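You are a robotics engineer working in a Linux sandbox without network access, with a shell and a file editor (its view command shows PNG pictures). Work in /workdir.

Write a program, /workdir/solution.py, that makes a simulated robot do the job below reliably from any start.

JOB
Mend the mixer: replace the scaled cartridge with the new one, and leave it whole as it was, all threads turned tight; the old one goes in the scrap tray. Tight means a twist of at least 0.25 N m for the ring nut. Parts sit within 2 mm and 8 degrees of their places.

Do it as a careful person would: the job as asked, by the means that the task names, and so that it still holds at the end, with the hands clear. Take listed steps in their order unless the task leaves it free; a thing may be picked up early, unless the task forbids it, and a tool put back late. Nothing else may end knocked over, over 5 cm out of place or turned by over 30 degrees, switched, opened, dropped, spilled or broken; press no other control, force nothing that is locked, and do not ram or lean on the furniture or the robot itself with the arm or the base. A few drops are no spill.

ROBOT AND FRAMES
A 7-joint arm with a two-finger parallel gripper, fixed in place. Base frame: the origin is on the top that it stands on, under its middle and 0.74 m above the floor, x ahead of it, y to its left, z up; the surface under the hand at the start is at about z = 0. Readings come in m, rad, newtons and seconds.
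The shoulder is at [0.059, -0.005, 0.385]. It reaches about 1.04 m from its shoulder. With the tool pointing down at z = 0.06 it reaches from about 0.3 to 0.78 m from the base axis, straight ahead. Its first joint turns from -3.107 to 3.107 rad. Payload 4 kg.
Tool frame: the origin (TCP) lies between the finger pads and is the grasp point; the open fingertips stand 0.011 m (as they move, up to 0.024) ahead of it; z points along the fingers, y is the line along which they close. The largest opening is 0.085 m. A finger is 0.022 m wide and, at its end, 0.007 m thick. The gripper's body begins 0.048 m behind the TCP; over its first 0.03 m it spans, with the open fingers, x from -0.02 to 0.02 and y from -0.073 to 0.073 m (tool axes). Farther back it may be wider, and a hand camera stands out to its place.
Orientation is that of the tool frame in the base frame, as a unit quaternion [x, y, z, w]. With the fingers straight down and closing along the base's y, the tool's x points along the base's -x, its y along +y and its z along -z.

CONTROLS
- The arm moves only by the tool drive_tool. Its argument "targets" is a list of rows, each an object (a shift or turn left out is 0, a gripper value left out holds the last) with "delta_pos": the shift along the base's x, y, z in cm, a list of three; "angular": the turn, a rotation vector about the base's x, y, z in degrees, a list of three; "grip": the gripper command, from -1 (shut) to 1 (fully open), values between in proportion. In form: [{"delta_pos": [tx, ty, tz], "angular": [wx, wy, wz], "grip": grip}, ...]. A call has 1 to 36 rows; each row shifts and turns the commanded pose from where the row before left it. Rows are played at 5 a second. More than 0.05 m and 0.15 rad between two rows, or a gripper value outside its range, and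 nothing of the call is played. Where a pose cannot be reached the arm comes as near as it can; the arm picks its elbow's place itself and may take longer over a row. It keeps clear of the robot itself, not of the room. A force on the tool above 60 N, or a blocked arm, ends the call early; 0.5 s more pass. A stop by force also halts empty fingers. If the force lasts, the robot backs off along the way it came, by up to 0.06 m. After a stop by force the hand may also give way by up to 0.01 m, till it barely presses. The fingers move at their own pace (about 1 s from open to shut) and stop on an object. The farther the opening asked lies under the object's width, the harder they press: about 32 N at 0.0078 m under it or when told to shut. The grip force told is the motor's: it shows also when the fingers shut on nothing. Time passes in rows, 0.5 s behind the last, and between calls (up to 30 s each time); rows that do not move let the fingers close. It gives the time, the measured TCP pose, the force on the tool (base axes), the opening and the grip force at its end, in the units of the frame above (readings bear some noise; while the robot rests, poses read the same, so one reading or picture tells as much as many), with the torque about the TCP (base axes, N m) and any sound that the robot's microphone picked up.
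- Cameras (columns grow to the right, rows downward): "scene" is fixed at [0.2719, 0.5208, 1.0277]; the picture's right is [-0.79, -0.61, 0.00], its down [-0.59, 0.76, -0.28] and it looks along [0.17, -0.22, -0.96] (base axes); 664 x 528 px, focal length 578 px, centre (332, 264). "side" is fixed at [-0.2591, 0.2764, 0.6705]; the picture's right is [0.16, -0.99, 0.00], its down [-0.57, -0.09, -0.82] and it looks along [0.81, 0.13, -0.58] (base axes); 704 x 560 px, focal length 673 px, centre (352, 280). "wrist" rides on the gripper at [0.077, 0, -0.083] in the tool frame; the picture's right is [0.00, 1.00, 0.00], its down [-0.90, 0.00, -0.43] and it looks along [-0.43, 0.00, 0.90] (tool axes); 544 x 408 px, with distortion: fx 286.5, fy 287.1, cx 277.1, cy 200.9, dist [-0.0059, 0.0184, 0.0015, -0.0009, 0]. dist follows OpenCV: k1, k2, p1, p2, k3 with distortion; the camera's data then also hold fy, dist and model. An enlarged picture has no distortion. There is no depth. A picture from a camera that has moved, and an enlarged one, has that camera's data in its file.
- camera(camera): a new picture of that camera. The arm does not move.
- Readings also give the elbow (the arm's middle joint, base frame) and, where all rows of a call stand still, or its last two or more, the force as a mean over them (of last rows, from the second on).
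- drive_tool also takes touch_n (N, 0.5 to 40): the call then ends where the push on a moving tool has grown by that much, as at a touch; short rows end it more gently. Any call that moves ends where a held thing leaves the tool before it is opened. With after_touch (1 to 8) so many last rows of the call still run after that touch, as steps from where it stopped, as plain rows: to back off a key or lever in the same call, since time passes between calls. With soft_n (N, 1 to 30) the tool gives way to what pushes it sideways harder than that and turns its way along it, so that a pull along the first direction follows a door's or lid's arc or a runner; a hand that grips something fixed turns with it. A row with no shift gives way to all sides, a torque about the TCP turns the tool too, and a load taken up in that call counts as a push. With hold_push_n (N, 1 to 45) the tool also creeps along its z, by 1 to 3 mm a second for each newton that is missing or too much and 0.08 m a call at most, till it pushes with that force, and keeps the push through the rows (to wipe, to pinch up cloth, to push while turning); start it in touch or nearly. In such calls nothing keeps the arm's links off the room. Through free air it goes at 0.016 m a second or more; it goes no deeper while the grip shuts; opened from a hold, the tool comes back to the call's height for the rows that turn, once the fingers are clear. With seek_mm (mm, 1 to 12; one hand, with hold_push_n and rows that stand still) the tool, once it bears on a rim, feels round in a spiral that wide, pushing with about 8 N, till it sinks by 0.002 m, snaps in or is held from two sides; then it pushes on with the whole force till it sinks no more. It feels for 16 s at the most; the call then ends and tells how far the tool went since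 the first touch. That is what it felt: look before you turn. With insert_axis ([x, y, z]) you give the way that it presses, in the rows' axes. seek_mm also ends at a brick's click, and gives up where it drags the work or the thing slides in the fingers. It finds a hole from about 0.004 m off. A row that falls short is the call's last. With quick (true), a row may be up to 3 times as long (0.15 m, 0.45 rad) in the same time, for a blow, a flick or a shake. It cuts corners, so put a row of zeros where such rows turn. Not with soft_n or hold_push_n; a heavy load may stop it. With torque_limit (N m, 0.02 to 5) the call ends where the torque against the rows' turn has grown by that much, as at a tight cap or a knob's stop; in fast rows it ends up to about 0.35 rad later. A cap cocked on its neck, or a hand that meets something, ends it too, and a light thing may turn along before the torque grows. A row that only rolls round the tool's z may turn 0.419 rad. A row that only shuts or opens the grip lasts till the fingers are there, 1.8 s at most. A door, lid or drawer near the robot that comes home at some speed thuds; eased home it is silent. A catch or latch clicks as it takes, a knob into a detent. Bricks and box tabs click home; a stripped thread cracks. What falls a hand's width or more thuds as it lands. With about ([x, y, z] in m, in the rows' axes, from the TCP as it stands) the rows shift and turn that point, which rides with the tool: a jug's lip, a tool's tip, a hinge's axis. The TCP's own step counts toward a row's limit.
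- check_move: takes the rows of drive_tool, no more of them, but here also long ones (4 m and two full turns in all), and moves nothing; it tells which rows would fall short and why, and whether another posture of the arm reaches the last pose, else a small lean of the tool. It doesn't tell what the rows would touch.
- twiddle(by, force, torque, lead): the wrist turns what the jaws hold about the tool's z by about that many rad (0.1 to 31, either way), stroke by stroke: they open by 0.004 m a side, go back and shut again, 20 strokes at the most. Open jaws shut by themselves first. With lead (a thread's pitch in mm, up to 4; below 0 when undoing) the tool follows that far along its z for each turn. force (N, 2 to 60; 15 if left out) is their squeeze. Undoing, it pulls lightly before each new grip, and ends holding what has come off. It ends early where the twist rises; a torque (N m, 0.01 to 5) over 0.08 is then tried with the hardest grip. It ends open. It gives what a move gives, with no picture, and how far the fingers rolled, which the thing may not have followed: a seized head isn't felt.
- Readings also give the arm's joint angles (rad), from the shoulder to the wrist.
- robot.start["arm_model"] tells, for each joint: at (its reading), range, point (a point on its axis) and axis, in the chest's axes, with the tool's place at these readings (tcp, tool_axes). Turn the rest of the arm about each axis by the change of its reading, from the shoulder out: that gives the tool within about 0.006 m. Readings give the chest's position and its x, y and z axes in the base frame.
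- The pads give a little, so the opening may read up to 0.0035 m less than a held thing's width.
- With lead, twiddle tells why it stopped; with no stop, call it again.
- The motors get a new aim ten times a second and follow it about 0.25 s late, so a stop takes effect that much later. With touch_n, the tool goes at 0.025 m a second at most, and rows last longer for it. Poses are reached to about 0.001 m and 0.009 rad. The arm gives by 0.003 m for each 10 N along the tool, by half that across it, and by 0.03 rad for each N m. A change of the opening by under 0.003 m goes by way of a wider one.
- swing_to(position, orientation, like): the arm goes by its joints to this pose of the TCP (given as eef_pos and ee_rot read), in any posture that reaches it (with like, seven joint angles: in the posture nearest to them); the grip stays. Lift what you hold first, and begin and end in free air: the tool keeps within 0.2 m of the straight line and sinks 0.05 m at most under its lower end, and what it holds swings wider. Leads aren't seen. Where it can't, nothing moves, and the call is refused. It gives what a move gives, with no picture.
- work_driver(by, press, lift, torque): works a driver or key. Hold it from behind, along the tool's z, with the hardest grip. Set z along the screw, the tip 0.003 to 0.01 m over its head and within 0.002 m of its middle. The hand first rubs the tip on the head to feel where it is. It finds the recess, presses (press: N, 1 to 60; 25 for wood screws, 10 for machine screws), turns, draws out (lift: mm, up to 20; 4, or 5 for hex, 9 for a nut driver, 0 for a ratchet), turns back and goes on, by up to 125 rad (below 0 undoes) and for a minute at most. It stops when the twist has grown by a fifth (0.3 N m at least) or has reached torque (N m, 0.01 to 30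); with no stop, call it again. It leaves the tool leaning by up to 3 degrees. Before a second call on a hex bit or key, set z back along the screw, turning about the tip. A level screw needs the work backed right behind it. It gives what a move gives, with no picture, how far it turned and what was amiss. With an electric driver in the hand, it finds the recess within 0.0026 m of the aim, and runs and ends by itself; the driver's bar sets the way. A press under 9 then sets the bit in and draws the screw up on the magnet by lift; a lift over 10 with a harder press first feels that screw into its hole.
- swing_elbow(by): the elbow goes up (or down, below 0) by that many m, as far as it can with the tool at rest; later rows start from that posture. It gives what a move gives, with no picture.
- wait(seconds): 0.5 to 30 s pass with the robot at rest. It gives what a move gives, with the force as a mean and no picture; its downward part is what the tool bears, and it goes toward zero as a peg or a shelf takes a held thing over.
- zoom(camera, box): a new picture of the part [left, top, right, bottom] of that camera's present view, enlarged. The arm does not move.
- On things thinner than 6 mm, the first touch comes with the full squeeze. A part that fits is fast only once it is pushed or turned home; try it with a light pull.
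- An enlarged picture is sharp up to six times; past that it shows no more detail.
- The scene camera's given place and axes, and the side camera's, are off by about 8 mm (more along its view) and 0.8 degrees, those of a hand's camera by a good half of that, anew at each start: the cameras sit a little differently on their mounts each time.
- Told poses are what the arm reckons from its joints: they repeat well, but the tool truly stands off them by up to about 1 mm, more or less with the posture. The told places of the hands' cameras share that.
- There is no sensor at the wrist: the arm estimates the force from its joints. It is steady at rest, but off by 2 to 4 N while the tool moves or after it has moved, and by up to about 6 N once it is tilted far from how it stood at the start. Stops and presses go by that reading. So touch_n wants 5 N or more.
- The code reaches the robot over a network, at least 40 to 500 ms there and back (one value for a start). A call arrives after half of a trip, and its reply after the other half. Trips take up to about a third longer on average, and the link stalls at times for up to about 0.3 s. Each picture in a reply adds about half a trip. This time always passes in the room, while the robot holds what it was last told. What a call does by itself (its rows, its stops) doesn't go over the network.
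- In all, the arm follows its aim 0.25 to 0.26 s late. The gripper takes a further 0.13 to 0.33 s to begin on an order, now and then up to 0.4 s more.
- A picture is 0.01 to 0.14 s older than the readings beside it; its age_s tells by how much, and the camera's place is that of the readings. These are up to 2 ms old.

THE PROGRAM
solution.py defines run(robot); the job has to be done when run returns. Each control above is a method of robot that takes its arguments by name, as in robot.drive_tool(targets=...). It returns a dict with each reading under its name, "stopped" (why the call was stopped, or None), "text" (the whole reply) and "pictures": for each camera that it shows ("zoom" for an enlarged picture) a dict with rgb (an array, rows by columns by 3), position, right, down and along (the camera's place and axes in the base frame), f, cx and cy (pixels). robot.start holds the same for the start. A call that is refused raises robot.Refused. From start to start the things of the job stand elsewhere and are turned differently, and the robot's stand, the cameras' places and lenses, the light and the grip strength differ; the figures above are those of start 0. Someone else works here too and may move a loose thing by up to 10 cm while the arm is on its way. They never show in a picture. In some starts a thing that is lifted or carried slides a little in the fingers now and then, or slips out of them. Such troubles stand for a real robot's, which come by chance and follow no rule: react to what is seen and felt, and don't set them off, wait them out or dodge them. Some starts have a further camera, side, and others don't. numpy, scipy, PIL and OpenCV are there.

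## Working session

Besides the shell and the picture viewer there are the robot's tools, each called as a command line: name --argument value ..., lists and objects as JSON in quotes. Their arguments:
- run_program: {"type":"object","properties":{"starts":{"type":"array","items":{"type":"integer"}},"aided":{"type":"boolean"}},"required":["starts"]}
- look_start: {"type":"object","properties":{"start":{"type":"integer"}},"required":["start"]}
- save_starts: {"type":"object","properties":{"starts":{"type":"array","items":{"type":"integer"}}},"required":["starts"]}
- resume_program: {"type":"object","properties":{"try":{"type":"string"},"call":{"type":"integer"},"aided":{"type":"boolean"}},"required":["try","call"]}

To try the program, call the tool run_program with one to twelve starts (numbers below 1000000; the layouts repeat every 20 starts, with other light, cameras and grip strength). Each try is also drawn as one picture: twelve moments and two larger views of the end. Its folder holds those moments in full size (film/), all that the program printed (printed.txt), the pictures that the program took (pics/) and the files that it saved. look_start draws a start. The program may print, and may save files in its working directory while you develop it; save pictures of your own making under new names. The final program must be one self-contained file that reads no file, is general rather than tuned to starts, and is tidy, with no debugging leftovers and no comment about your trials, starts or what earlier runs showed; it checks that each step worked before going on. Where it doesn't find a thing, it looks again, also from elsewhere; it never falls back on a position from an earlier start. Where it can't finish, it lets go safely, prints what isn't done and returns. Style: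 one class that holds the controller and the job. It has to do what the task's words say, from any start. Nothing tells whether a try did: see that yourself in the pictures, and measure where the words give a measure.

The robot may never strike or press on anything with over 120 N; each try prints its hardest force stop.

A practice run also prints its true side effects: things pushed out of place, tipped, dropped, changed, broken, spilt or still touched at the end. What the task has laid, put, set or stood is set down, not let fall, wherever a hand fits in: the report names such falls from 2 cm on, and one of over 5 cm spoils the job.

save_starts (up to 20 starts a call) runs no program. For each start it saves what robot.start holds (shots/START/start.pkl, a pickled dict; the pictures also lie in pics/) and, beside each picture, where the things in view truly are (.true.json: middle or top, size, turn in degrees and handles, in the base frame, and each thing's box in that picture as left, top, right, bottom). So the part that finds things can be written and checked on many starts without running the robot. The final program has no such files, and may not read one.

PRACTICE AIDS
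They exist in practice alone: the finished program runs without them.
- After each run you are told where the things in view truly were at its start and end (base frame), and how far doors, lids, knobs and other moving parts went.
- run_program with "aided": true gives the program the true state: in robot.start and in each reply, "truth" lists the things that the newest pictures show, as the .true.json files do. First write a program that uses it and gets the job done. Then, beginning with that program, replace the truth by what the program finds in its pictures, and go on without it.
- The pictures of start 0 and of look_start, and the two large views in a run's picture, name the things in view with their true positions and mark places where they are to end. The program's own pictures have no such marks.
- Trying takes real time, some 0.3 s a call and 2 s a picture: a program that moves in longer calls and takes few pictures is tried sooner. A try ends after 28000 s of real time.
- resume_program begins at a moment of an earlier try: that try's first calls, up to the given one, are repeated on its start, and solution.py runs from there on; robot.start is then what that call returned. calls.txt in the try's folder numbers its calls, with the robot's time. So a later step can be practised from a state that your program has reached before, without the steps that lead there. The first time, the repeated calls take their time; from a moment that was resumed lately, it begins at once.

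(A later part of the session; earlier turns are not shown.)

```bash
cd /workdir; sed -n 1,420p dev/main.py
```

```text
"""Mend a basin mixer: swap its scaled cartridge for the new one and build it up again.

Things are found by their colour or their edges and then measured by fitting solid models to
enlarged pictures. Poses are 4 x 4 matrices in the base frame; lengths are in m, angles in rad.
"""
from types import SimpleNamespace

import cv2
import numpy as np
from numpy.linalg import inv, norm
from scipy import ndimage
from scipy.spatial.transform import Rotation


# ---------------------------------------------------------------- geometry

def pose(shift=(0, 0, 0), turn=(0, 0, 0)):
    frame = np.eye(4)
    frame[:3, :3] = cv2.Rodrigues(np.array(turn, float))[0]
    frame[:3, 3] = shift
    return frame


def apply(frame, points):
    return np.asarray(points) @ frame[:3, :3].T + frame[:3, 3]


def raised(frame, by):
    return pose((0, 0, by)) @ frame


def turned(frame, by):
    """The frame, turned on the spot about the vertical."""
    out = pose(turn=(0, 0, by)) @ frame
    out[:3, 3] = frame[:3, 3]
    return out


def turn_of(frame):
    return Rotation.from_matrix(frame[:3, :3]).as_rotvec()


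def pointing(point, yaw, lean=0):
    """A tool pose with the fingers down, its x towards yaw, and its tip leaning that way."""
    return pose(point, (0, 0, yaw)) @ pose(turn=(np.pi, 0, 0)) @ pose(turn=(0, lean, 0))


def wrap(angle):
    return (angle + np.pi) % (2 * np.pi) - np.pi


def azimuth(point):
    return np.arctan2(point[1] - SHOULDER[1], point[0] - SHOULDER[0])


def heading(tool):
    return np.arctan2(tool[0, 1], -tool[1, 1])


def circle(count):
    return np.arange(count) * 2 * np.pi / count


def tube(z, r, bore=0, at=(0, 0), rims=(0, 1)):
    """An upright cylinder or cone; rims names the ends that show as edges."""
    return SimpleNamespace(round=True, z=z, r=np.broadcast_to(r, 2), bore=bore,
                           at=np.array([*at, 0.]), rims=rims)


def box(x, y, z):
    low, high = np.sort([x, y, z]).T
    return SimpleNamespace(round=False, low=low, high=high)


def gap(solids, points):
    """The distance of each point from the solids, below 0 inside them."""
    least = np.full(points.shape[:-1], np.inf)
    x, y, z = np.moveaxis(points, -1, 0)
    for s in solids:
        if s.round:
            r = np.hypot(x - s.at[0], y - s.at[1])
            sides = [r - np.interp(z, s.z, s.r), s.z[0] - z, z - s.z[1]]
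            sides += [s.bore - r] if s.bore else []
        else:
            sides = [np.maximum(a - c, c - b) for c, a, b in zip((x, y, z), s.low, s.high)]
        least = np.minimum(least, np.maximum.reduce(sides))
    return least


def edges(solids, step, eye=(1, 0, 0)):
    """Points on the solids' edges and on their contours as seen from eye, with the tangents."""
    rows, lines = [], []
    for s in solids:
        if s.round:
            for end in s.rims:
                for r in filter(None, (s.r[end], s.bore)):
                    a = circle(max(8, int(2 * np.pi * r / step)))
                    ring = np.c_[r * np.cos(a), r * np.sin(a), s.z[end] + 0 * a]
                    rows.append(np.c_[s.at + ring, -np.sin(a), np.cos(a), 0 * a])
            x, y, z = eye - s.at
            level = s.r[0] + (s.r[1] - s.r[0]) * (z - s.z[0]) / (s.z[1] - s.z[0])
            if abs(level) < np.hypot(x, y):
                for a in np.arctan2(y, x) + np.array([1, -1]) * np.arccos(level / np.hypot(x, y)):
                    lines.append(s.at + np.c_[s.r * np.cos(a), s.r * np.sin(a), s.z])
        else:
            corner = [np.where([i & 1, i & 2, i & 4], s.high, s.low) for i in range(8)]
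            lines += [(corner[i], corner[i | b]) for i in range(8) for b in (1, 2, 4) if not i & b]
    for p, q in lines:
        count = max(1, int(norm(q - p) / step))
        along = (np.arange(count)[:, None] + .5) / count
        rows.append(np.c_[p + along * (q - p), np.tile((q - p) / norm(q - p), (count, 1))])
    rows = np.vstack(rows)
    return rows[:, :3], rows[:, 3:]


# ---------------------------------------------------------------- the robot and the things

SHOULDER = np.array([.06, 0, .385])
UPPER_ARM, FOREARM, HAND = .421, .314, .3095
OPEN = .085
STAND = [tube((0, .45), .1, at=SHOULDER[:2])]
WRIST = [tube((-.3, -.078), .048), box((.03, .11), (-.05, .05), (-.14, -.075))]


def fingers(opening):
    half = opening / 2
    tip = .0105 + .0135 * np.sqrt(max(0, 1 - (opening / .086) ** 2))
    solids = [box((-.02, .02), (-.073, .073), (-.078, -.048))]
    for side in (1, -1):
        solids += [box((-.011, .011), (side * half, side * (half + .008)), (-.02, tip)),
                   box((-.013, .013), (side * half, side * (half + .028)), (-.05, tip - .014))]
    return solids


def thing(title, shape, **facts):
    """A thing's model. Its origin is the middle of its foot, its x the way it faces.

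    tint: ranges of log(red / green) and log(blue / green) against the table, if it has a colour;
    yaws: the turns in which it looks different; sure: the fit that tells it is there;
    seat, entry: heights of its foot when home on the mixer and just before it is guided;
    grip, width: height of the TCP over its foot, and the opening that it is held with.
    """
    points = edges(shape, .008)[0]
    centre = (points.min(0) + points.max(0)) / 2
    usual = dict(tint=None, yaws=[0], sure=.15, rests=[np.eye(4)])
    return SimpleNamespace(title=title, shape=shape, points=points, centre=centre,
                           size=norm(points - centre, axis=1).max(), **{**usual, **facts})


BOLTS = [tube((.0095, .0147), .0056, at=(x, y), rims=(1,))
         for x in (-.04, .04) for y in (-.07, .07)]
PLATE = [box((-.055, .055), (-.085, .085), (0, .0095)), *BOLTS]
BODY = [tube((.0095, .0155), .0303, rims=(1,)), tube((.01, .098), .026, rims=(1,)),
        box((0, .1243), (-.017, .017), (.055, .07))]
THREAD = [tube((.098, .108), .0205)]
# The leaflet slopes away behind the mixer; that side is kept clear.
BEHIND = [box((-.45, x), (-.35, .35), (0, z)) for x, z in ((-.06, .09), (-.09, .18), (-.125, .27))]
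RED_DOT, BLUE_DOT = (0, -.0081, .0567), (0, .0081, .0567)
CARTRIDGE = [tube((.005, .037), .0176), tube((.037, .055), .0126),
             tube((.055, .0565), (.0126, .011), rims=()),
             box((-.0045, .0045), (-.0045, .0045), (.0565, .0783)),
             *(tube((.055, z), .0022, at=(x, y), rims=(1,)) for x, y, z in (RED_DOT, BLUE_DOT))]
TRAY_FLOOR = .004
NUT_LOOSE, NUT_PITCH = .1035, .0015

THINGS = {
    'mixer': thing('mixer', PLATE + BODY, tint=((-.35, -.04), (.06, .4)), yaws=circle(48), sure=.1),
    'tray': thing('scrap tray', [box((-.052, .052), (-.062, .062), (0, .035))],
                  tint=((.65, 3), (-2, .3)), yaws=circle(48)[:24], sure=.05),
    'lever': thing('lever', [tube((0, .029), .0233, rims=(0,)),
                             tube((.029, .031), (.0233, .022), rims=(1,)),
                             box((.021, .089), (-.009, .009), (.022, .03))],
                   yaws=circle(48), seat=.1305, entry=.159, grip=.024, width=.047),
    'dome': thing('dome cover', [tube((.0004, .0215), .0261, .0244, rims=(0,)),
                                 tube((.0215, .0275), (.0261, .0235), .0205, rims=(1,)),
                                 tube((.0275, .032), (.0235, .0135), .0134, rims=(1,))],
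                  seat=.098, entry=.121, grip=.024, width=.0524),
    'nut': thing('ring nut', [tube((0, .0132), .0233, .021, rims=(0,)),
                              tube((.0132, .0174), .0233, .0132)],
                 tint=((.1, .62), (-3, -.45)), seat=.099, entry=.122, grip=.024, width=.0465),
    'old': thing('scaled cartridge', CARTRIDGE, yaws=circle(24)[:12], sure=.12,
                 seat=.075, entry=.11, grip=.082, width=.009),
    'new': thing('new cartridge', CARTRIDGE, tint=((-2, -.25), (.25, 2)), yaws=circle(24)[:12],
                 seat=.075, entry=.11, grip=.082, width=.009),
}


class Setback(Exception):
    """A step did not work out and has to be begun again."""


class Mender:
    """Sees, moves the arm, and does the job."""

    def __init__(self, robot):
        self.robot = robot
        self.sound = ''         # the last thing heard
        self.read(robot.start)
        self.aim = self.tool
        self.lenses = robot.start['pictures']
        self.mount = inv(self.tool) @ self.camera_pose(self.lenses['wrist'])
        self.trim = np.eye(4)   # the wrist camera's true pose within its told one
        self.at = {}            # where each thing was last seen or put
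        self.held = None        # the name of the part in the fingers ...
        self.hold = None        # ... and its pose in the tool frame
        self.mounted = set()    # the parts that are, or may have fallen, on the mixer
        self.handled = set()    # the parts that the fingers have closed on
        self.overviews = []

    # ------------------------------------------------------------ pictures

    @staticmethod
    def camera_pose(picture):
        axes = np.array([picture[key] for key in ('right', 'down', 'along')]).T
        return pose(picture['position'], Rotation.from_matrix(axes).as_rotvec())

    def look(self, point=None, radius=None, camera='wrist'):
        """A picture without distortion: the whole view, or that radius round a point."""
        lens = self.lenses[camera]
        size = np.array(lens['rgb'].shape[1::-1])
        middle = half = size / 2
        if point is not None:
            wrist = self.tool @ self.mount @ self.trim
            p = apply(inv(wrist if camera == 'wrist' else self.camera_pose(lens)), point)
            half = size * np.clip(lens['f'] * radius / p[2] / size[1], .05, .5)
            middle = np.clip(p[:2] / p[2] * lens['f'] + [lens['cx'], lens['cy']], half, size - half)
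        corners = np.r_[middle - half, middle + half].round().astype(int).tolist()
        picture = self.robot.zoom(camera=camera, box=corners)['pictures']['zoom']
        told = self.camera_pose(picture)
        hand = [(fingers(self.width), told @ inv(self.mount))] if camera == 'wrist' else []
        return SimpleNamespace(rgb=cv2.GaussianBlur(picture['rgb'].astype(np.float32), (0, 0), .7),
                               told=told, hand=hand, f=picture['f'],
                               centre=np.array([picture['cx'], picture['cy']]))

    def eye(self, view):
        return view.told @ self.trim if view.hand else view.told

    def pixels(self, view, points, eye=None):
        p = apply(inv(self.eye(view) if eye is None else eye), points)
        return p[..., :2] / np.maximum(p[..., 2:], 1e-3) * view.f + view.centre

    def ground(self, view, pixel, height):
        """The point at that height which shows at the pixel."""
        eye = self.eye(view)
        ray = eye[:3, :3] @ [*((pixel - view.centre) / view.f), 1]
        return eye[:3, 3] + ray * (height - eye[2, 3]) / min(ray[2], -1e-3)

    def scale(self, view, point):
        """Pixels to the metre at a point."""
        return view.f / max(apply(inv(self.eye(view)), point)[2], .02)

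    @staticmethod
    def sample(image, pixels, border=cv2.BORDER_REPLICATE):
        return cv2.remap(image, pixels.astype(np.float32), None, cv2.INTER_LINEAR, borderMode=border)

    @staticmethod
    def chroma(view):
        """Each pixel's log(red / green) and log(blue / green), against the picture's usual grey."""
        light = np.log(view.rgb + 8)
        chroma = light[..., ::2] - light[..., 1:2]
        grey = np.abs(chroma).max(2) < .35
        return chroma - (np.median(chroma[grey], axis=0) if grey.any() else 0).astype(np.float32)

    def tinted(self, view, tint):
        low, high = np.transpose(tint)
        chroma = self.chroma(view)
        return ((chroma > low) & (chroma < high)).all(2).astype(np.float32)

    @staticmethod
    def creases(view):
        """Each pixel's edge as a complex number: its strength (0 to 1) and twice its direction."""
        light = np.log(view.rgb + 30)
        slope = cv2.Sobel(light, -1, 1, 0) / 8 + 1j * cv2.Sobel(light, -1, 0, 1) / 8
        return (slope ** 2).sum(2) / ((np.abs(slope) ** 2).sum(2) + .03 ** 2)

    def silhouette(self, view, bodies, margin=0):
        mask = np.zeros(view.rgb.shape[:2], np.uint8)
        for solids, frame in bodies:
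            for solid in solids:
                outline = self.pixels(view, apply(frame, edges([solid], .004)[0]))
                hull = cv2.convexHull(np.clip(outline, -4000, 4000).astype(np.int32))
                cv2.fillConvexPoly(mask, hull, 1)
        return cv2.dilate(mask, np.ones((2 * margin + 1,) * 2, np.uint8)) > 0

    def bodies(self, but=None):
        """The solids of all known things, each with its pose."""
        frames = {**self.at, **({self.held: self.tool @ self.hold} if self.held else {})}
        return [(THINGS[name].shape + (THREAD if name == 'mixer' else []), frame)
                for name, frame in frames.items() if name != but]

    # ------------------------------------------------------------ fitting models to pictures

    def outline(self, view, eye, solids, frame, covers, step):
        """The model's edge points that the view shows: in its frame, as pixels, and normals."""
        seen_from = apply(inv(frame), eye[:3, 3])
        points, tangents = edges(solids, step, seen_from)
        rays = seen_from - points
        reach = np.minimum(np.geomspace(.001, .2, 36), norm(rays, axis=1)[:, None])
        rays = points[:, None] + reach[..., None] * (rays / norm(rays, axis=1)[:, None])[:, None]
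        shown = (gap(solids, rays) > -.0002).all(1)
        for others, place in [*covers, *view.hand]:
            shown[shown] = (gap(others, apply(inv(place) @ frame, rays[shown])) > 0).all(1)
        pixels = self.pixels(view, apply(frame, points), eye)
        along = self.pixels(view, apply(frame, points + 1e-4 * tangents), eye) - pixels
        length = norm(along, axis=1)
        shown &= ((pixels > 3) & (pixels < np.array(view.rgb.shape[1::-1]) - 4)).all(1)
        shown &= length > .35 * np.median(length)
        return points[shown], pixels[shown], along[shown] / length[shown, None] @ [[0, 1], [-1, 0]]

    def profiles(self, view, pixels, normals, reach):
        """How clearly the picture shows an edge at each step along each normal."""
        across = pixels[:, None] + np.arange(-reach - 10, reach + 11)[:, None] * normals[:, None]
        along = (normals @ [[0, -1], [1, 0]])[:, None]
        colour = np.mean([self.sample(view.rgb, across + k * along)
                          for k in (-3, -1.5, 0, 1.5, 3)], axis=0)
        slope = norm(np.gradient(colour, axis=1), axis=2) / (colour.mean(2) + 40)
        slope /= ndimage.maximum_filter1d(slope, 21, axis=1) + .015
        return np.clip(slope - ndimage.uniform_filter1d(slope, 11, axis=1), 0, None)[:, 10:-10]

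    @staticmethod
    def best_step(profiles, jacobian, spread, offset):
        """The step of the unknowns that lays the most points on edges, and how well it does."""
        count, unknowns = jacobian.shape
        reach, rows = profiles.shape[1] // 2, np.arange(count)

        def blur(table, width):
            return ndimage.gaussian_filter1d(table, width, axis=1, mode='constant')

        def pick(table, steps):
            where = np.clip(steps @ jacobian.T + reach, 0, 2 * reach - 1e-3)
            i = where.astype(int)
            return table[rows, i] * (1 - where + i) + table[rows, i + 1] * (where - i)

        def merit(steps, width):
            fit = pick(blur(profiles, width), steps).mean(1) * width ** .5
            return fit - .001 * ((steps + offset) ** 2).sum(1)

        random, coarse = np.random.default_rng(0), max(1, spread / 6)
        power, axes = np.linalg.eigh(jacobian.T @ jacobian / count)
        steps = random.normal(size=(1500, unknowns)) * random.uniform(.2, 1.3, (1500, 1))
        steps = steps * np.minimum(1, spread / np.sqrt(np.abs(power) + 1e-9)) @ axes.T
        still = np.zeros((1, unknowns))
        steps = np.vstack([still, steps[np.argsort(-merit(steps, coarse))[:24]]])
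        for width in np.geomspace(coarse, 1, 4):
            mass = blur(profiles, width)
            goal = blur(profiles * np.arange(-reach, reach + 1), width) / (mass + 1e-9)
            trust = mass ** 2 / (mass + .03) / (mass + .1) / (2 * width) ** 2
            for _ in range(5):
                weight = pick(trust, steps)
                normal = (weight[:, None] * jacobian.T) @ jacobian + np.eye(unknowns)
                pull = (weight * pick(goal, steps)) @ jacobian - offset
                steps = np.linalg.solve(normal, pull[..., None])[..., 0]
        steps = np.vstack([steps, still])
        merits = merit(steps, 1)
        return steps[merits.argmax()], merits.max()

    def fit(self, views, solids, guess, play, covers=(), pivot=None, camera_play=(0,) * 6, step=.002):
        """Fits a model near a guess of its pose; gives the pose, a score and the camera's trim.

        play holds the likely errors of three shifts and three turns in the pivot frame, which is
        the base's axes at the model's origin unless given.
        """
        pivot = pose(guess[:3, 3]) if pivot is None else pivot
        play = np.diag(np.r_[play, camera_play])
        play = play[play.any(1)]

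        def place(unknowns):
            shift, turn, camera_shift, camera_turn = (unknowns @ play).reshape(4, 3)
            return pivot @ pose(shift, turn) @ inv(pivot) @ guess, pose(camera_shift, camera_turn)

        unknowns, score = np.zeros(len(play)), 0
        for narrowing in (1, .5, .2, .05):
            frame, trim = place(unknowns)
            nudged = [place(unknowns + .01 * unit) for unit in np.eye(len(play))]
            slopes, outlines = [], []
            for view in views:
                eye = self.eye(view)
                points, pixels, normals = self.outline(view, eye @ trim, solids, frame, covers, step)
                if len(points) > 5:
                    moved = [self.pixels(view, apply(f, points), eye @ t) for f, t in nudged]
                    slopes.append(((moved - pixels) * normals).sum(2).T / .01)
                    outlines.append((view, pixels, normals))
            if sum(map(len, slopes)) < 20:
                return SimpleNamespace(pose=guess, score=0, trim=np.eye(4))
            jacobian = np.vstack(slopes)
            spread = norm(jacobian, axis=1) * narrowing
            reach = int(min(120, 3 * spread.max())) + 6
            profiles = np.vstack([self.profiles(*outline, reach) for outline in outlines])
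            change, score = self.best_step(profiles, jacobian, np.median(spread), unknowns)
            unknowns = unknowns + change
        frame, trim = place(unknowns)
        return SimpleNamespace(pose=frame, score=score, trim=trim)

    def keyed(self, view, cartridge):
        """The standing cartridge's pose, turned to where its red and blue dots show."""
        chroma = self.chroma(view)
        warmth = np.clip(chroma[..., 0] - chroma[..., 1], -.7, .7)
        turns = [cartridge @ pose(turn=(0, 0, yaw)) for yaw in circle(4)]
        dots = self.pixels(view, np.array([apply(turn, [RED_DOT, BLUE_DOT]) for turn in turns]))
        match = self.sample(warmth, dots) @ [1, -1]
        if match.max() < .3:
            raise Setback("the cartridge's dots do not show")
        return turns[match.argmax()]

    # ------------------------------------------------------------ finding things

    def candidates(self, name, view):
        """Places in a wide view that may hold the thing, the likeliest first."""
        item = THINGS[name]
        height = .01 if name == 'mixer' else .02
        cue = self.tinted(view, item.tint) if item.tint else np.abs(self.creases(view)) > .5
        if name == 'mixer':
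            cue *= view.rgb.mean(2) < .9 * np.median(view.rgb)
        known = [] if item.tint else self.bodies(but=name)
        cue = cue * ~self.silhouette(view, known + view.hand, 4)
        width = .4 * min(item.size, .08 if item.tint else .035) * view.f / self.eye(view)[2, 3]
        near, far = (cv2.GaussianBlur(cue.astype(np.float32), (0, 0), k * width) for k in (1, 3))
        heat = near - far
        peaks = (heat == ndimage.maximum_filter(heat, int(4 * width))) & (heat > .04)
        found = []
```

```bash
cd /workdir; sed -n 420,780p dev/main.py
```

```text
        found = []
        for row, column in np.argwhere(peaks):
            point = self.ground(view, np.array([column, row]), height)
            weight = heat[row, column]
            if name in self.at:
                weight *= np.exp(-norm(point[:2] - self.at[name][:2, 3]) / .2)
            if name != 'mixer' and apply(inv(self.at['mixer']), point)[0] < -.12:
                weight *= .2
            found.append((weight, point))
        return [point for _, point in sorted(found, key=lambda entry: -entry[0])]

    def recognise(self, name, view, point):
        """The best fit of the thing to an enlarged view, in any way that it may rest there."""
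        item = THINGS[name]
        shrink = min(1, 1 / (.0013 * self.scale(view, point)))
        creases = self.creases(view) * ~self.silhouette(view, view.hand, 3)
        field = np.dstack([creases.real, creases.imag]).astype(np.float32)
        field = cv2.resize(field, None, fx=shrink, fy=shrink, interpolation=cv2.INTER_AREA)
        field = cv2.GaussianBlur(field, (0, 0), 1)
        guesses = []
        for rest in item.rests:
            for yaw in item.yaws if abs(rest[2, 2]) > .9 else circle(36):
                frame = pose(turn=(0, 0, yaw)) @ rest
                frame[:2, 3] += point[:2] - apply(frame, item.centre)[:2]
                _, pixels, normals = self.outline(view, self.eye(view), item.shape, frame, (), .004)
                if len(pixels) < 10:
                    continue
                cells = (pixels * shrink).round().astype(int)
                low, high = cells.min(0), cells.max(0)
                stencil = np.zeros((*(high - low + 1)[::-1], 2), np.float32)
                doubled = (normals @ [1, 1j]) ** 2 / len(cells)
                np.add.at(stencil, tuple((cells - low).T[::-1]), np.c_[doubled.real, doubled.imag])
                padded = cv2.copyMakeBorder(field, 15, 15, 15, 15, cv2.BORDER_CONSTANT)
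                _, match, _, corner = cv2.minMaxLoc(cv2.matchTemplate(padded, stencil, cv2.TM_CCORR))
                centre = apply(frame, item.centre)
                pixel = self.pixels(view, centre) + (corner - low - 15) / shrink
                guesses.append((match, pose(self.ground(view, pixel, centre[2]) - centre) @ frame))
        guesses.sort(key=lambda entry: -entry[0])
        fits = [self.refit(name, view, guess, .003, .06) for _, guess in guesses[:4]]
        return max(fits, key=lambda fit: fit.score, default=SimpleNamespace(score=0))

    def refit(self, name, view, guess, shift, turn):
        """Fits a thing that rests near the guess; a coloured thing must also show its colour."""
        item = THINGS[name]
        covers = self.bodies(but=name) if name in ('mixer', 'tray') else ()
        fit = self.fit([view], item.shape, guess, (shift, shift, 0, 0, 0, turn), covers,
                       step=max(.002, item.size / 25))
        if item.tint:
            area = self.silhouette(view, [(item.shape, fit.pose)])
            if self.tinted(view, item.tint)[area].sum() <= .1 * area.sum():
                fit.score = 0
        return fit

    def spot(self, name, camera):
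        """The thing's pose if that camera shows it from where the arm now stands, else None."""
        item = THINGS[name]
        best = SimpleNamespace(pose=None, score=item.sure * (.7 if camera == 'scene' else 1))
        for point in self.candidates(name, self.look(camera=camera))[:4]:
            fit = self.recognise(name, self.look(point, item.size + .04, camera), point)
            best = max(best, fit, key=lambda fit: fit.score)
            if best.score > 1.5 * item.sure + .04:
                break
        return best.pose

    def look_out(self, point, height=.21):
        """Brings the wrist camera over a point."""
        tools = [pointing([*point[:2], 0], heading(self.aim) + yaw, lean) @ pose((0, 0, -height))
                 for yaw in wrap(circle(12)) for lean in np.linspace(-.6, .6, 9)]
        tools.sort(key=lambda tool: self.strain(tool) + .2 * norm(turn_of(inv(self.aim) @ tool)))
        self.hop(min(tools[:12], key=lambda tool: round(self.strain(tool) + self.crowding(tool))))

    def search(self, name):
        """Finds a thing on the table: where it last was, else wherever a camera shows it."""
        places = [apply(self.at['mixer'], (x, y, 0)) for x in (.02, .25) for y in (.2, -.2, .4, -.4)]
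        places = [p for p in places if .2 < norm(p[:2] - SHOULDER[:2]) < .85]
        if name in self.at:
            places.insert(0, apply(self.at[name], THINGS[name].centre))
        for _ in range(12):
            if not places:
                break
            self.look_out(places.pop(0))
            found = self.spot(name, 'wrist')
            if found is not None:
                self.at[name] = found
                return
            found = self.spot(name, 'scene')
            if found is not None:
                places.insert(0, found[:3, 3])
        raise Setback(f'the {THINGS[name].title} is not to be seen')

    def survey(self):
        """Finds the mixer, calibrates the wrist camera on it, and finds the loose things."""
        view = self.look(camera='scene')
        middle = azimuth(self.ground(view, view.centre, 0))
        for swing in (None, .6, 0, -.6):
            if swing is not None:
                way = middle + swing
                self.move(pointing((SHOULDER[0] + .5 * np.cos(way), .5 * np.sin(way), .38), way))
            for camera in ('scene', 'wrist'):
                self.overviews.append(self.look(camera=camera))
                found = self.spot('mixer', camera)
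                if found is not None and self.calibrate(found):
                    return
        raise Setback('the mixer is not to be seen')

    def calibrate(self, guess):
        """Measures the mixer and the wrist camera's true pose together, from several sides."""
        centre, way = guess[:3, 3], azimuth(guess[:3, 3])
        self.move(pointing(centre + (0, 0, .36), way + .8))
        self.overviews.append(self.look())
        views = [self.look(centre, .15)]
        whole = [*PLATE, *BODY, tube((.098, .16), .024), box((0, .089), (-.01, .01), (.152, .16))]
        fits = [self.fit(views, whole, turned(guess, flip), (.012, .012, .006, 0, 0, .03), step=.004)
                for flip in (0, np.pi)]
        best = max(fits, key=lambda fit: fit.score)
        if best.score < THINGS['mixer'].sure:
            return False
        mixer = raised(best.pose, -best.pose[2, 3])
        for yaw in (1.9, .65, -.65, -1.9):
            self.move(pointing(mixer[:3, 3] + (0, 0, .22), way + yaw))
            views.append(self.look(mixer[:3, 3], .115))
        fit = self.triangulate(views, mixer, [(whole[len(PLATE):], mixer)])
        if fit.score < .28:
            self.trim = np.eye(4)
            self.move(raised(self.aim, .15))
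            return False
        self.at['mixer'] = fit.pose
        self.mounted = {'lever', 'dome', 'nut', 'old'}
        for name in sorted(self.mounted):
            self.at[name] = raised(fit.pose, THINGS[name].seat)
        return True

    def triangulate(self, views, mixer, covers):
        """Finds the camera's trim and the mixer's pose with which all views agree."""
        seen = [self.fit([view], PLATE, mixer, (.008, .008, .006, 0, 0, .02), covers, step=.004)
                for view in views]
        terms = np.vstack([np.c_[-view.told[:3, :3], np.eye(3, 2)] for view in views])
        solved = np.linalg.lstsq(terms, np.ravel([fit.pose[:3, 3] for fit in seen]), rcond=None)[0]
        self.trim = pose(solved[:3])
        mixer = pose((*solved[3:], 0), turn_of(max(seen, key=lambda fit: fit.score).pose))
        play, camera_play = np.array([.002, .002, 0, 0, 0, .01]), np.repeat([.004, .006], 3)
        for solids, narrowing, step in ((PLATE, 1, .004), (PLATE, 1, .004), (BOLTS, .6, .0015)):
            fit = self.fit(views, solids, mixer, play * narrowing, covers, None,
                           camera_play * narrowing, step)
            mixer, self.trim = fit.pose, self.trim @ fit.trim
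        return fit

    def sight_mixer(self):
        """Measures the mixer afresh, as the arm's errors differ from posture to posture."""
        mixer = self.at['mixer']
        fit = self.fit([self.look(mixer[:3, 3], .1)], BOLTS, mixer, (.001, .001, 0, 0, 0, 0),
                       self.bodies(but='mixer') + [(BODY, mixer)], step=.0015)
        if fit.score > .2 and norm(fit.pose[:3, 3] - mixer[:3, 3]) < .003:
            self.at['mixer'] = fit.pose

    def inspect(self, name):
        """Looks whether a part is on the mixer; gives its pose in the mixer's frame, or None."""
        item, mixer = THINGS[name], self.at['mixer']
        if norm(self.aim[:2, 3] - mixer[:2, 3]) > .02 or self.aim[2, 2] > -.9:
            self.hop(min((mixer @ pointing((0, 0, .2), yaw) for yaw in circle(4)), key=self.strain))
        self.move(raised(self.aim, .2 - self.aim[2, 3]))
        self.sight_mixer()
        mixer = self.at['mixer']
        view = self.look(apply(mixer, (0, 0, .13)), .05)
        home, covers = raised(mixer, item.seat), [(BODY + THREAD, mixer)]
        fit = self.fit([view], item.shape, home, (.0005, .0005, .003, .01, .01, .03), covers)
        if fit.score < item.sure:
            fit = max((self.fit([view], item.shape, raised(home, up), (.002, .002, .005, .1, .1, .2),
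                                covers) for up in (0, .01, .02)), key=lambda fit: fit.score)
        if fit.score < item.sure or fit.pose[2, 3] < item.seat - .003:
            return None
        self.at[name] = fit.pose
        return inv(mixer) @ fit.pose

    def locate(self, name):
        """Finds a part, on the mixer or off it."""
        if name in self.mounted and (self.inspect(name) is not None or name not in self.handled):
            return
        self.mounted.discard(name)
        self.search(name)
        if name == 'new':
            self.at[name] = self.keyed(self.confirm(name), self.at[name])

    # ------------------------------------------------------------ moving the arm

    def read(self, reply):
        self.reply = reply
        self.tool = pose(reply['eef_pos'], Rotation.from_quat(reply['ee_rot']).as_rotvec())
        self.width = reply['gripper_width']
        self.sound = reply.get('heard', self.sound)

    def drive(self, rows, **options):
        """Plays rows; notices a part that has left the fingers."""
        self.read(self.robot.drive_tool(targets=rows, **options))
        stop = self.reply['stopped'] or ''
        if stop or 'out of reach' in self.reply['text']:
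            self.aim = self.tool
        if self.held and ('left the tool' in stop or self.width < THINGS[self.held].width - .004):
            name, self.held = self.held, None
            self.at[name] = self.tool @ self.hold
            if norm(self.tool[:2, 3] - self.at['mixer'][:2, 3]) < .1:
                self.mounted.add(name)
            raise Setback(f'the {THINGS[name].title} slipped out')
        return stop

    def path(self, start, goal, step, turn):
        """Poses that swing round the base from start to goal without winding up the wrist."""
        ends = []
        for frame, roll in ((start, self.reply['joint angles'][6]), (goal, 0)):
            x, y, z = frame[:3, 3] - SHOULDER
            way = np.arctan2(y, x)
            way = ends[0][0] + wrap(way - ends[0][0]) if ends else way
            ends.append([way, np.hypot(x, y), z, way + roll + wrap(heading(frame) - way - roll)])
        first, last = np.array(ends)
        upright = turned(start, -first[3])
        tilt = turn_of(turned(goal, -last[3]) @ inv(upright))
        length = np.hypot(max(first[1], last[1]) * (last - first)[0], norm((last - first)[1:3]))
        count = max(1, length / step, np.hypot(last[3] - first[3], norm(tilt)) / turn)
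        poses = []
        for share in np.linspace(0, 1, int(np.ceil(count)) + 1):
            way, out, z, yaw = first + share * (last - first)
            frame = pose(turn=(0, 0, yaw)) @ pose(turn=share * tilt) @ upright
            frame[:3, 3] = SHOULDER + (out * np.cos(way), out * np.sin(way), z)
            poses.append(frame)
        return poses

    def move(self, goal, step=.04, turn=.14, opening=None, **limit):
        """Moves to the goal. With a touch or torque limit, tells False if that ended it early."""
        poses, sent, rows = self.path(self.aim, goal, step, turn)[1:], self.aim, []
        for frame in poses:
            shift = np.round(100 * (frame[:3, 3] - sent[:3, 3]), 2)
            angle = np.round(np.degrees(turn_of(frame @ inv(sent))), 1)
            place = sent[:3, 3] + shift / 100
            sent = pose(turn=np.radians(angle)) @ sent
            sent[:3, 3] = place
            rows.append({'delta_pos': shift.tolist(), 'angular': angle.tolist()})
        if opening is not None:
            rows[0]['grip'] = 2 * opening / OPEN - 1
        self.aim = sent
        for i in range(0, len(rows), 36):
            stop = self.drive(rows[i:i + 36], **limit)
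            if limit and 'asked' in stop:
                return False
            if stop or 'out of reach' in self.reply['text']:
                raise Setback(f"the arm did not get there ({stop or 'out of reach'})")
        return True

    def settle(self, goal, tolerance=.0005):
        """Nudges the tool, in free air, till it reads as the goal."""
        for _ in range(3):
            shift, angle = goal[:3, 3] - self.tool[:3, 3], turn_of(goal @ inv(self.tool))
            if norm(shift * (1, 1, .5)) < tolerance and norm(angle) < 16 * tolerance:
                break
            self.aim = pose(goal[:3, 3] - .7 * shift) @ pose(turn=-.7 * angle) @ pose(-goal[:3, 3]) @ goal
            self.move(goal)

    def hop(self, goal, opening=None):
        """Goes up, across and down to the goal, clear of everything known."""
        def level(frame):
            return raised(frame, height - frame[2, 3])

        height = max(self.aim[2, 3], goal[2, 3])
        while height < .4 and any(self.clearance(tool, .08) < .02
                                  for tool in self.path(level(self.aim), level(goal), .03, .3)):
            height += .015
        if height > self.aim[2, 3] + .002:
            self.move(level(self.aim))
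        self.move(level(goal), .025 if self.held else .04, opening=opening)
        if height > goal[2, 3] + .002:
            self.move(goal)
        self.settle(goal, .0012)

    def set_fingers(self, opening):
        self.drive([{'grip': min(1, 2 * opening / OPEN - 1)}])

    def release(self):
        name, self.held = self.held, None
        self.at[name] = self.tool @ self.hold
        self.set_fingers(self.width + .022)

    # ------------------------------------------------------------ choosing grips and places

    @staticmethod
    def strain(tool):
        """How awkward a tool pose is for the arm; 10 and more is out of reach."""
        arm = tool[:3, 3] - HAND * tool[:3, 2] - SHOULDER
        span = norm(arm)
        if not .27 < span < .715:
            return 10 + 50 * abs(span - .5)
        way = np.arctan2(arm[1], arm[0])
        bend = np.arccos((FOREARM ** 2 + span ** 2 - UPPER_ARM ** 2) / (2 * FOREARM * span))
        slope = np.arcsin(arm[2] / span) - bend
        forearm = [np.cos(slope) * np.cos(way), np.cos(slope) * np.sin(way), np.sin(slope)]
        roll = abs(wrap(heading(tool) - way))
        beyond = (roll > 2.4) + (tool[:3, 2] @ forearm < -.35)
        lean = np.arccos(min(1, -tool[2, 2]))
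        return 10 * beyond + 3 * lean + .1 * roll ** 2 + 40 * max(0, abs(span - .5) - .19)

    def clearance(self, tool, floor=0, opening=None, but=None):
        """The least distance of the hand, with what it holds, from the things and from a floor."""
        points = edges(fingers(self.width if opening is None else opening) + WRIST, .015)[0]
        if self.held:
            points = np.vstack([points, apply(self.hold, THINGS[self.held].points)])
        points = apply(tool, points)
        bodies = self.bodies(but=self.held or but) + [(BEHIND, self.at['mixer']), (STAND, pose())]
        least = min(gap(solids, apply(inv(frame), points)).min() for solids, frame in bodies)
        return min(least, points[:, 2].min() - floor) if floor else least

    def crowding(self, tool, room=.02, **options):
        return 4 * max(0, 1 - self.clearance(tool, **options) / room)

    def bare(self, point):
        """Whether one of the first wide views shows plain table round the point."""
        disc = point + [(r * np.cos(a), r * np.sin(a), 0) for r in (.02, .05) for a in circle(12)]
        beside = apply(self.at['mixer'], [(.08, y, 0) for y in (-.1, -.07, .07, .1)])
        for view in self.overviews:
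            patch, table = (self.sample(view.rgb, self.pixels(view, p)[None], cv2.BORDER_CONSTANT)[0]
                            for p in (disc, beside))
            against = np.log((patch + 8) / (np.median(table, axis=0) + 8))
            if table.any() and np.abs(against).max() < .35 and np.ptp(against, axis=1).max() < .1:
                return True
        return False

    def free_place(self):
        """Where to stand the held part: on bare table, in easy reach, with room all round."""
        mixer = self.at['mixer']
        points = [apply(mixer, (x, y, 0)) for x in np.arange(0, .31, .025)
                  for y in np.arange(-.3, .31, .025)]
        others = np.vstack([apply(frame, THINGS[name].points)[:, :2]
                            for name, frame in self.at.items() if name != self.held])

        def cost(point):
            out = norm(point[:2] - SHOULDER[:2])
            room = norm(others - point[:2], axis=1).min()
            return (60 * max(0, .1 - room) + 30 * max(0, abs(out - .52) - .12)
                    + 2 * norm(point - mixer[:3, 3]) + 2 * (not self.bare(point)))

        places = [pose(point, (0, 0, yaw)) for point in sorted(points, key=cost)[:6]
                  for yaw in np.arctan2(mixer[1, 0], mixer[0, 0]) + circle(8)]
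        return min(places, key=lambda place: cost(place[:3, 3]) + self.strain(place @ inv(self.hold))
                   + self.crowding(place @ inv(self.hold), .05))

    def homes(self, name):
        """The poses in which a part may go onto the mixer, or the old cartridge into the tray."""
        if name == 'old':
            tray = self.at['tray'][:3, 3]
            way = azimuth(tray)
            towards = np.clip(norm(tray[:2] - SHOULDER[:2]) - .65, 0, .018)
            point = tray + (-towards * np.cos(way), -towards * np.sin(way), TRAY_FLOOR - tray[2])
            return [pose(point, (0, 0, yaw)) for yaw in circle(24)]
        home = raised(self.at['mixer'], NUT_LOOSE if name == 'nut' else THINGS[name].seat)
        return [turned(home, yaw) for yaw in (circle(12) if name in ('nut', 'dome') else [0])]

    def choose_grip(self, name, goals):
        """The tool's pose in the part's frame that suits both where it is and where it goes."""
        item, source = THINGS[name], self.at[name]
        yaws = circle({'lever': 2, 'old': 4, 'new': 4}.get(name, 24))

        def effort(tool):
            return max(self.strain(tool), self.strain(raised(tool, max(0, .21 - tool[2, 3]))))
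```

```bash
cd /workdir; sed -n 780,1100p dev/main.py; cat dev/tail.py dev/build.sh
```

```text
        def cost(grip):
            backwards = name == 'lever' and grip[0, 0] < 0
            there = min((effort(goal @ grip) for goal in goals), default=0)
            return effort(source @ grip) + there + 1.5 * backwards

        grips = [pointing((0, 0, item.grip + .008 * abs(lean)), yaw, lean)
                 for yaw in yaws for lean in np.linspace(-.7, .7, 21)]
        best = min(sorted(grips, key=cost)[:40], key=lambda grip: cost(grip) + self.crowding(
            source @ grip, opening=item.width + .025, but=name) * (name not in self.mounted))
        return best if cost(best) < 10 else None

    # ------------------------------------------------------------ picking and placing

    def check_hold(self):
        """Measures how the part lies in the fingers, where it may have slid."""
        name, item = self.held, THINGS[self.held]
        view = self.look(apply(self.tool @ self.hold, (0, 0, item.centre[2])), .055)
        tool = view.hand[0][1]
        twist = .08 * (name == 'lever')
        best = still = self.fit([view], item.shape, tool @ self.hold,
                                (.0005, .0004, .0005, .004, .006, twist / 6), pivot=tool)
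        for down, pitch in ((0, 0), (.01, 0), (0, .15), (0, -.15), (.01, .15), (.01, -.15), (.02, 0)):
            guess = tool @ pose((0, 0, down), (0, pitch, 0)) @ self.hold
            fit = self.fit([view], item.shape, guess, (.004, .0004, .005, .005, .08, twist), pivot=tool)
            if fit.score > max(best.score, 1.08 * still.score):
                best = fit
            if best.score > 1.2 * item.sure:
                break
        if best.score > item.sure:
            self.hold = inv(tool) @ best.pose
        return best.score > item.sure

    def confirm(self, name):
        """Makes sure that a part on the table is still where it was, and measures it closely."""
        item = THINGS[name]
        view = self.look(apply(self.at[name], (0, 0, item.centre[2])), .055)
        fit = self.refit(name, view, self.at[name], .002, .05)
        if fit.score < item.sure:
            raise Setback(f'the {item.title} is no longer where it was')
        self.at[name] = fit.pose
        return view

    def take_hold(self, name):
        self.set_fingers(0)
        self.handled.add(name)
        self.mounted.discard(name)
        if abs(self.width - THINGS[name].width) > .003:
            raise Setback(f'the fingers missed the {THINGS[name].title}')
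        self.held, self.hold = name, inv(self.tool) @ self.at[name]
        self.hold[1, 3] -= apply(self.hold, (0, 0, THINGS[name].grip))[1]

    def pick(self, name, goals):
        """Finds a part, on the mixer or off it, grips it and lifts it clear."""
        item = THINGS[name]
        self.locate(name)
        mounted = name in self.mounted
        if mounted and name == 'nut':
            self.unscrew()
        else:
            grip = self.choose_grip(name, goals)
            if grip is None:
                raise Setback(f'the {item.title} is out of reach')
            over = max(.035, .19 - (self.at[name] @ grip)[2, 3]) if mounted else .035
            self.hop(raised(self.at[name] @ grip, over), item.width + .025)
            if not mounted:
                self.confirm(name)
            if not self.move(self.at[name] @ grip, .005, touch_n=10):
                raise Setback(f'the fingers met something on their way to the {item.title}')
            self.settle(self.at[name] @ grip, .001)
            if not mounted:
                self.confirm(name)
            self.take_hold(name)
        foot = (self.tool @ self.hold)[2, 3]
        self.move(raised(self.aim, max(.03, .163 - foot if mounted and item.width > .02 else
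                                       .115 - foot if mounted else 0)), .005)

    def lower(self, place):
        """Sets the held part down on a place, by touch, and lets go of it there."""
        name = self.held
        self.hop(raised(place, .045) @ inv(self.hold))
        self.check_hold()
        self.move(raised(place, .012) @ inv(self.hold), .005, touch_n=8)
        before = np.inf
        for _ in range(4):
            touched = not self.move(raised(place, -.012) @ inv(self.hold), .002, touch_n=6)
            high = (self.tool @ self.hold)[2, 3] - place[2, 3]
            if touched and (high < .002 or before - .001 < high < .016):
                break
            before = high
        else:
            raise Setback(f'the {THINGS[name].title} found no footing')
        self.release()
        self.at[name] = place
        self.move(raised(self.aim, .05))

    def press_home(self, home):
        """Guides the held part down to its home on the mixer; tells whether it got there."""
        item = THINGS[self.held]

        def short():
            return (self.tool @ self.hold)[2, 3] - home[2, 3] > .003

        entry = raised(home, item.entry - home[2, 3]) @ inv(self.hold)
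        if not self.move(entry, .005, touch_n=10):
            return False
        self.settle(entry)
        for _ in range(2):
            self.move(raised(home, -.004) @ inv(self.hold), .003, touch_n=12)
            if not short():
                return True
        self.drive([{'delta_pos': [0, 0, 0]}] * 3, hold_push_n=12, seek_mm=3, insert_axis=[0, 0, -1])
        self.aim = self.tool
        return not short()

    def snap_in(self):
        """Eases the dome up and presses it down again till it is heard to snap."""
        for _ in range(3):
            if 'snap' in self.sound:
                break
            self.move(raised(self.aim, .008), .004)
            self.move(raised(self.aim, -.014), .003, touch_n=15)
        return 'snap' in self.sound

    def seat(self):
        """Puts the held part on the mixer and lets go only once it is home."""
        name = self.held
        for _ in range(3):
            def home():
                return min(self.homes(name), key=lambda goal: self.strain(goal @ inv(self.hold)))

            over = (.135 if name == 'new' else .185) - home()[2, 3]
            self.hop(raised(home(), over) @ inv(self.hold))
            self.check_hold()
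            self.sight_mixer()
            goal = home()
            self.move(raised(goal, over) @ inv(self.hold))
            self.sound = ''
            if self.press_home(goal) and (name != 'dome' or self.snap_in()):
                self.release()
                self.mounted.add(name)
                return
            self.move(raised(self.aim, goal[2, 3] + over - (self.aim @ self.hold)[2, 3]), .005)
        raise Setback(f'the {THINGS[name].title} does not go home')

    # ------------------------------------------------------------ the ring nut

    def nut_grip(self, foot, side):
        """The tool's pose at the one or the other end of a half turn of the nut."""
        axis = self.at['mixer'][:3, 3]
        return pointing((*axis[:2], foot + THINGS['nut'].grip), azimuth(axis) + side * np.pi / 2)

    def reach_for_nut(self, foot, side):
        grip = self.nut_grip(foot, side)
        if self.aim[2, 3] > .16:
            self.hop(raised(grip, .07), .065)
            if not self.move(grip, .005, touch_n=10):
                raise Setback('the fingers met something on their way to the ring nut')
        else:
            self.set_fingers(.06)
            self.move(grip, turn=.4)
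        self.settle(grip, .0007)
        self.at['nut'] = raised(self.at['mixer'], foot)
        self.take_hold('nut')

    def unscrew(self):
        """Turns the nut by half turns till a light pull lifts it off its thread."""
        foot = min(self.at['nut'][2, 3], NUT_LOOSE)
        for _ in range(12):
            self.reach_for_nut(foot, -1)
            foot = min(foot + NUT_PITCH / 2, NUT_LOOSE + .001)
            self.move(self.nut_grip(foot, 1), turn=.2)
            if foot > NUT_LOOSE - .001:
                before = self.tool[2, 3]
                self.move(self.nut_grip(foot + .004, 1), .002)
                if self.tool[2, 3] - before > .0025:
                    return
                self.move(self.nut_grip(foot, 1))
            self.held = None
        raise Setback('the ring nut does not come off')

    def twist_holds(self):
        """Turns the nut on in small steps; tells whether it resists as a tight one does.

        The pads ride over the nut's flutes, so single readings say little.
        """
        twists = []
        while len(twists) < 12:
            self.move(turned(self.aim, -.05), turn=.025)
            twists.append(self.reply['ft_torque'][2])
            if len(twists) >= 3 and np.mean(twists[-3:]) > .4:
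                return True
            if len(twists) >= 4 and np.mean(twists) < .1:
                return False
        return np.mean(twists) > .2

    def tighten(self):
        foot = NUT_LOOSE
        for stroke in range(12):
            self.reach_for_nut(foot, 1)
            foot = max(foot - NUT_PITCH / 2, THINGS['nut'].seat)
            tight = stroke > 6 and self.twist_holds()
            end = self.nut_grip(foot, -1)
            while not tight and wrap(heading(self.aim) - heading(end) - 1.5) > -1.45:
                free = self.move(end, turn=.2 if stroke < 6 else .08, torque_limit=.4)
                tight = not free and self.twist_holds()
            if tight:
                self.release()
                self.mounted.add('nut')
                return
            self.held = None
        raise Setback('the ring nut does not come tight')

    # ------------------------------------------------------------ the job

    def find_loose(self):
        for name in ('tray', 'new'):
            found = self.spot(name, 'scene')
            if found is None:
                self.search(name)
            else:
                self.at[name] = found

    def take_off(self, name):
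        self.pick(name, [])
        self.lower(self.free_place())

    def scrap(self):
        self.pick('old', self.homes('old'))

        def place():
            return min(self.homes('old'), key=lambda goal: self.strain(goal @ inv(self.hold)))

        for _ in range(4):
            before = self.at['tray'][:2, 3]
            self.hop(raised(place(), .07) @ inv(self.hold))
            found = self.spot('tray', 'wrist')
            if found is None:
                self.search('tray')
            else:
                self.at['tray'] = found
            if norm(self.at['tray'][:2, 3] - before) < .01:
                break
        self.lower(place())
        self.confirm('old')

    def put_on(self, name):
        item = THINGS[name]
        self.pick(name, self.homes(name))
        self.seat()
        if name == 'nut':
            self.tighten()
        sits = self.inspect(name)
        if sits is None or abs(sits[2, 3] - item.seat) > .003 or sits[2, 2] < np.cos(.08):
            raise Setback(f'the {item.title} does not sit right')

    def let_go(self):
        """Frees the hand: a held part is set down, and the open fingers go up."""
        if self.held:
            foot = (self.tool @ self.hold)[2, 3]
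            if norm(self.tool[:2, 3] - self.at['mixer'][:2, 3]) < .04 and foot < .165:
                self.move(raised(self.aim, .165 - foot), .005)
            self.lower(self.free_place())
        self.set_fingers(max(self.width, .07))
        self.move(raised(self.aim, max(0, .2 - self.aim[2, 3])), .02)

    def persist(self, step, *arguments):
        """Does a step, beginning it again from a fresh look after each setback."""
        for left in range(5, -1, -1):
            try:
                if left < 5:
                    self.let_go()
                return step(*arguments)
            except Setback as setback:
                if not left:
                    raise
                print(f'Trying again: {setback}.')

    def run(self):
        steps = [('finding the mixer', self.survey), ('finding the loose things', self.find_loose)]
        steps += [(f'taking off the {THINGS[name].title}', self.take_off, name)
                  for name in ('lever', 'dome', 'nut')]
        steps += [('scrapping the scaled cartridge', self.scrap)]
        steps += [(f'fitting the {THINGS[name].title}', self.put_on, name)
                  for name in ('new', 'nut', 'dome', 'lever')]
        try:
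            while steps:
                self.persist(*steps[0][1:])
                steps.pop(0)
            print('The mixer is mended.')
        except (Setback, self.robot.Refused) as trouble:
            print(f"Stopped, as {trouble}. Not done: {', '.join(step[0] for step in steps)}.")
        self.persist(self.let_go)


def run(robot):
    Mender(robot).run()


# ======================================================== development logging
import pickle, sys, time, traceback
np.set_printoptions(precision=4, suppress=True, linewidth=220)
_LOG = open('log.txt', 'w')
_TN = {'lever': 'tap lever', 'dome': 'dome cover', 'nut': 'ring nut', 'old': 'scaled cartridge', 'new': 'new cartridge', 'tray': 'mixer scrap'}
def _log(*a): print(*a, file=_LOG, flush=True)
def _who(skip=2, n=3):
    f = sys._getframe(skip); out = []
    while f and len(out) < n:
        k = f.f_code.co_name
        if k not in ('drive', 'move', '<genexpr>', '<listcomp>', '<lambda>', 'call', 'look', 'fit', 'persist', 'run', 'refit'): out.append(k)
        f = f.f_back
    return '<'.join(out)
class _Tap:
    def __init__(s, robot): s.r = robot; s.start = robot.start; s.Refused = robot.Refused; s.calls = []; s.truth = {}
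    def __getattr__(s, k):
        def call(**a):
            r = getattr(s.r, k)(**a); q = dict(r)
            if r.get('pictures'): q['pictures'] = {n: {**p, 'rgb': cv2.imencode('.png', p['rgb'])[1]} for n, p in r['pictures'].items()}
            s.calls.append((k, a, q)); n = len(s.calls)
            for t in r.get('truth') or []: s.truth[t['name']] = t
            if 'eef_pos' in r:
                known = ('t:', 'eef_pos', 'ee_rot', 'contact_force', 'ft_torque', 'gripper_width', 'finger_force', 'joint angles', 'elbow', 'chest', 'joints allow', 'mean force', 'stopped in')
                extra = [l for l in r['text'].split('\n') if not l.startswith(known)]
                T = Rotation.from_quat(r['ee_rot']).as_matrix(); st = r['stopped'] or ''
                _log(f"{n} {_who()} t={r['t']:.1f} p={np.array(r['eef_pos'])} psi={np.degrees(heading(T)):.1f} lean={np.degrees(np.arcsin(T[2,0])):.1f} F={r['contact_force']} Tz={r['ft_torque'][2]} w={r['gripper_width']} q={np.round(r['joint angles'],2)} {st[:110]} {extra or ''}")
            return r
        return call
class _Dev(Mender):
    def look(s, *a, **k):
        v = super().look(*a, **k); v.n = len(s.robot.calls); _log(v.n, 'LOOK', _who(), k or a[2:] or '', 'f', round(v.f)); return v
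    def fit(s, views, solids, guess, play, covers=(), pivot=None, camera_play=(0,) * 6, step=.002):
        t = time.process_time(); f = super().fit(views, solids, guess, play, covers, pivot, camera_play, step)
        name = [n for n, i in THINGS.items() if any(x is solids[-1] for x in i.shape)]
        d = inv(guess) @ f.pose; txt = ''
        if name == ['old', 'new']: name = ['old'] if s.held == 'old' or 'old' in s.mounted or sys._getframe(1).f_locals.get('name') == 'old' else ['new']
        tr = s.robot.truth.get(_TN.get(name[0])) if name else None
        if tr and 'centre' in tr:
            c = apply(f.pose, (.0333 * (name[0] == 'lever'), 0, THINGS[name[0]].centre[2] - .002 * (name[0] in ('old', 'new'))))
            txt = f"err={((c - tr['centre']) * 1000).round(1)} yaw={np.degrees(wrap(np.arctan2(f.pose[1,0], f.pose[0,0]) - np.radians(tr['yaw'] - 90))):.0f} tilt={np.degrees(np.arccos(min(1,f.pose[2,2]))):.1f}/{tr['tilt']}"
        _log(f"   FIT {views[0].n} {_who()} {name} score={f.score:.3f} at={f.pose[:3,3]} d={(d[:3,3]*1000).round(1)} {np.degrees(turn_of(d)).round(1)} {txt} cpu={time.process_time()-t:.2f}",
             *(['trim', (s.trim @ f.trim)[:3, 3] * 1000, np.degrees(turn_of(s.trim @ f.trim))] if any(camera_play) else []))
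        s.fits.append(dict(views=[v.n for v in views], who=_who(), name=name, score=f.score, pose=f.pose, eyes=[s.eye(v) @ f.trim for v in views], hand=[v.hand for v in views], solids=solids, covers=list(covers), step=step))
        return f
    def persist(s, step, *a):
        def logged(*a):
            _log('STEP', step.__name__, *a)
            try: return step(*a)
            except Setback as e: _log('SETBACK', e); raise
        return super().persist(logged, *a)
def run(robot):
    tap = _Tap(robot); m = _Dev(tap); m.fits = []
    try: m.run()
    except Exception:
        traceback.print_exc(file=_LOG); print('CRASH', traceback.format_exc()[-400:])
    _LOG.flush()
    pickle.dump(dict(start=robot.start, calls=tap.calls, fits=m.fits), open('rec.pkl', 'wb'))
#!/bin/bash
cd /workdir
if [ "$1" = final ]; then cp dev/main.py solution.py; else cat dev/main.py dev/tail.py > solution.py; fi
```

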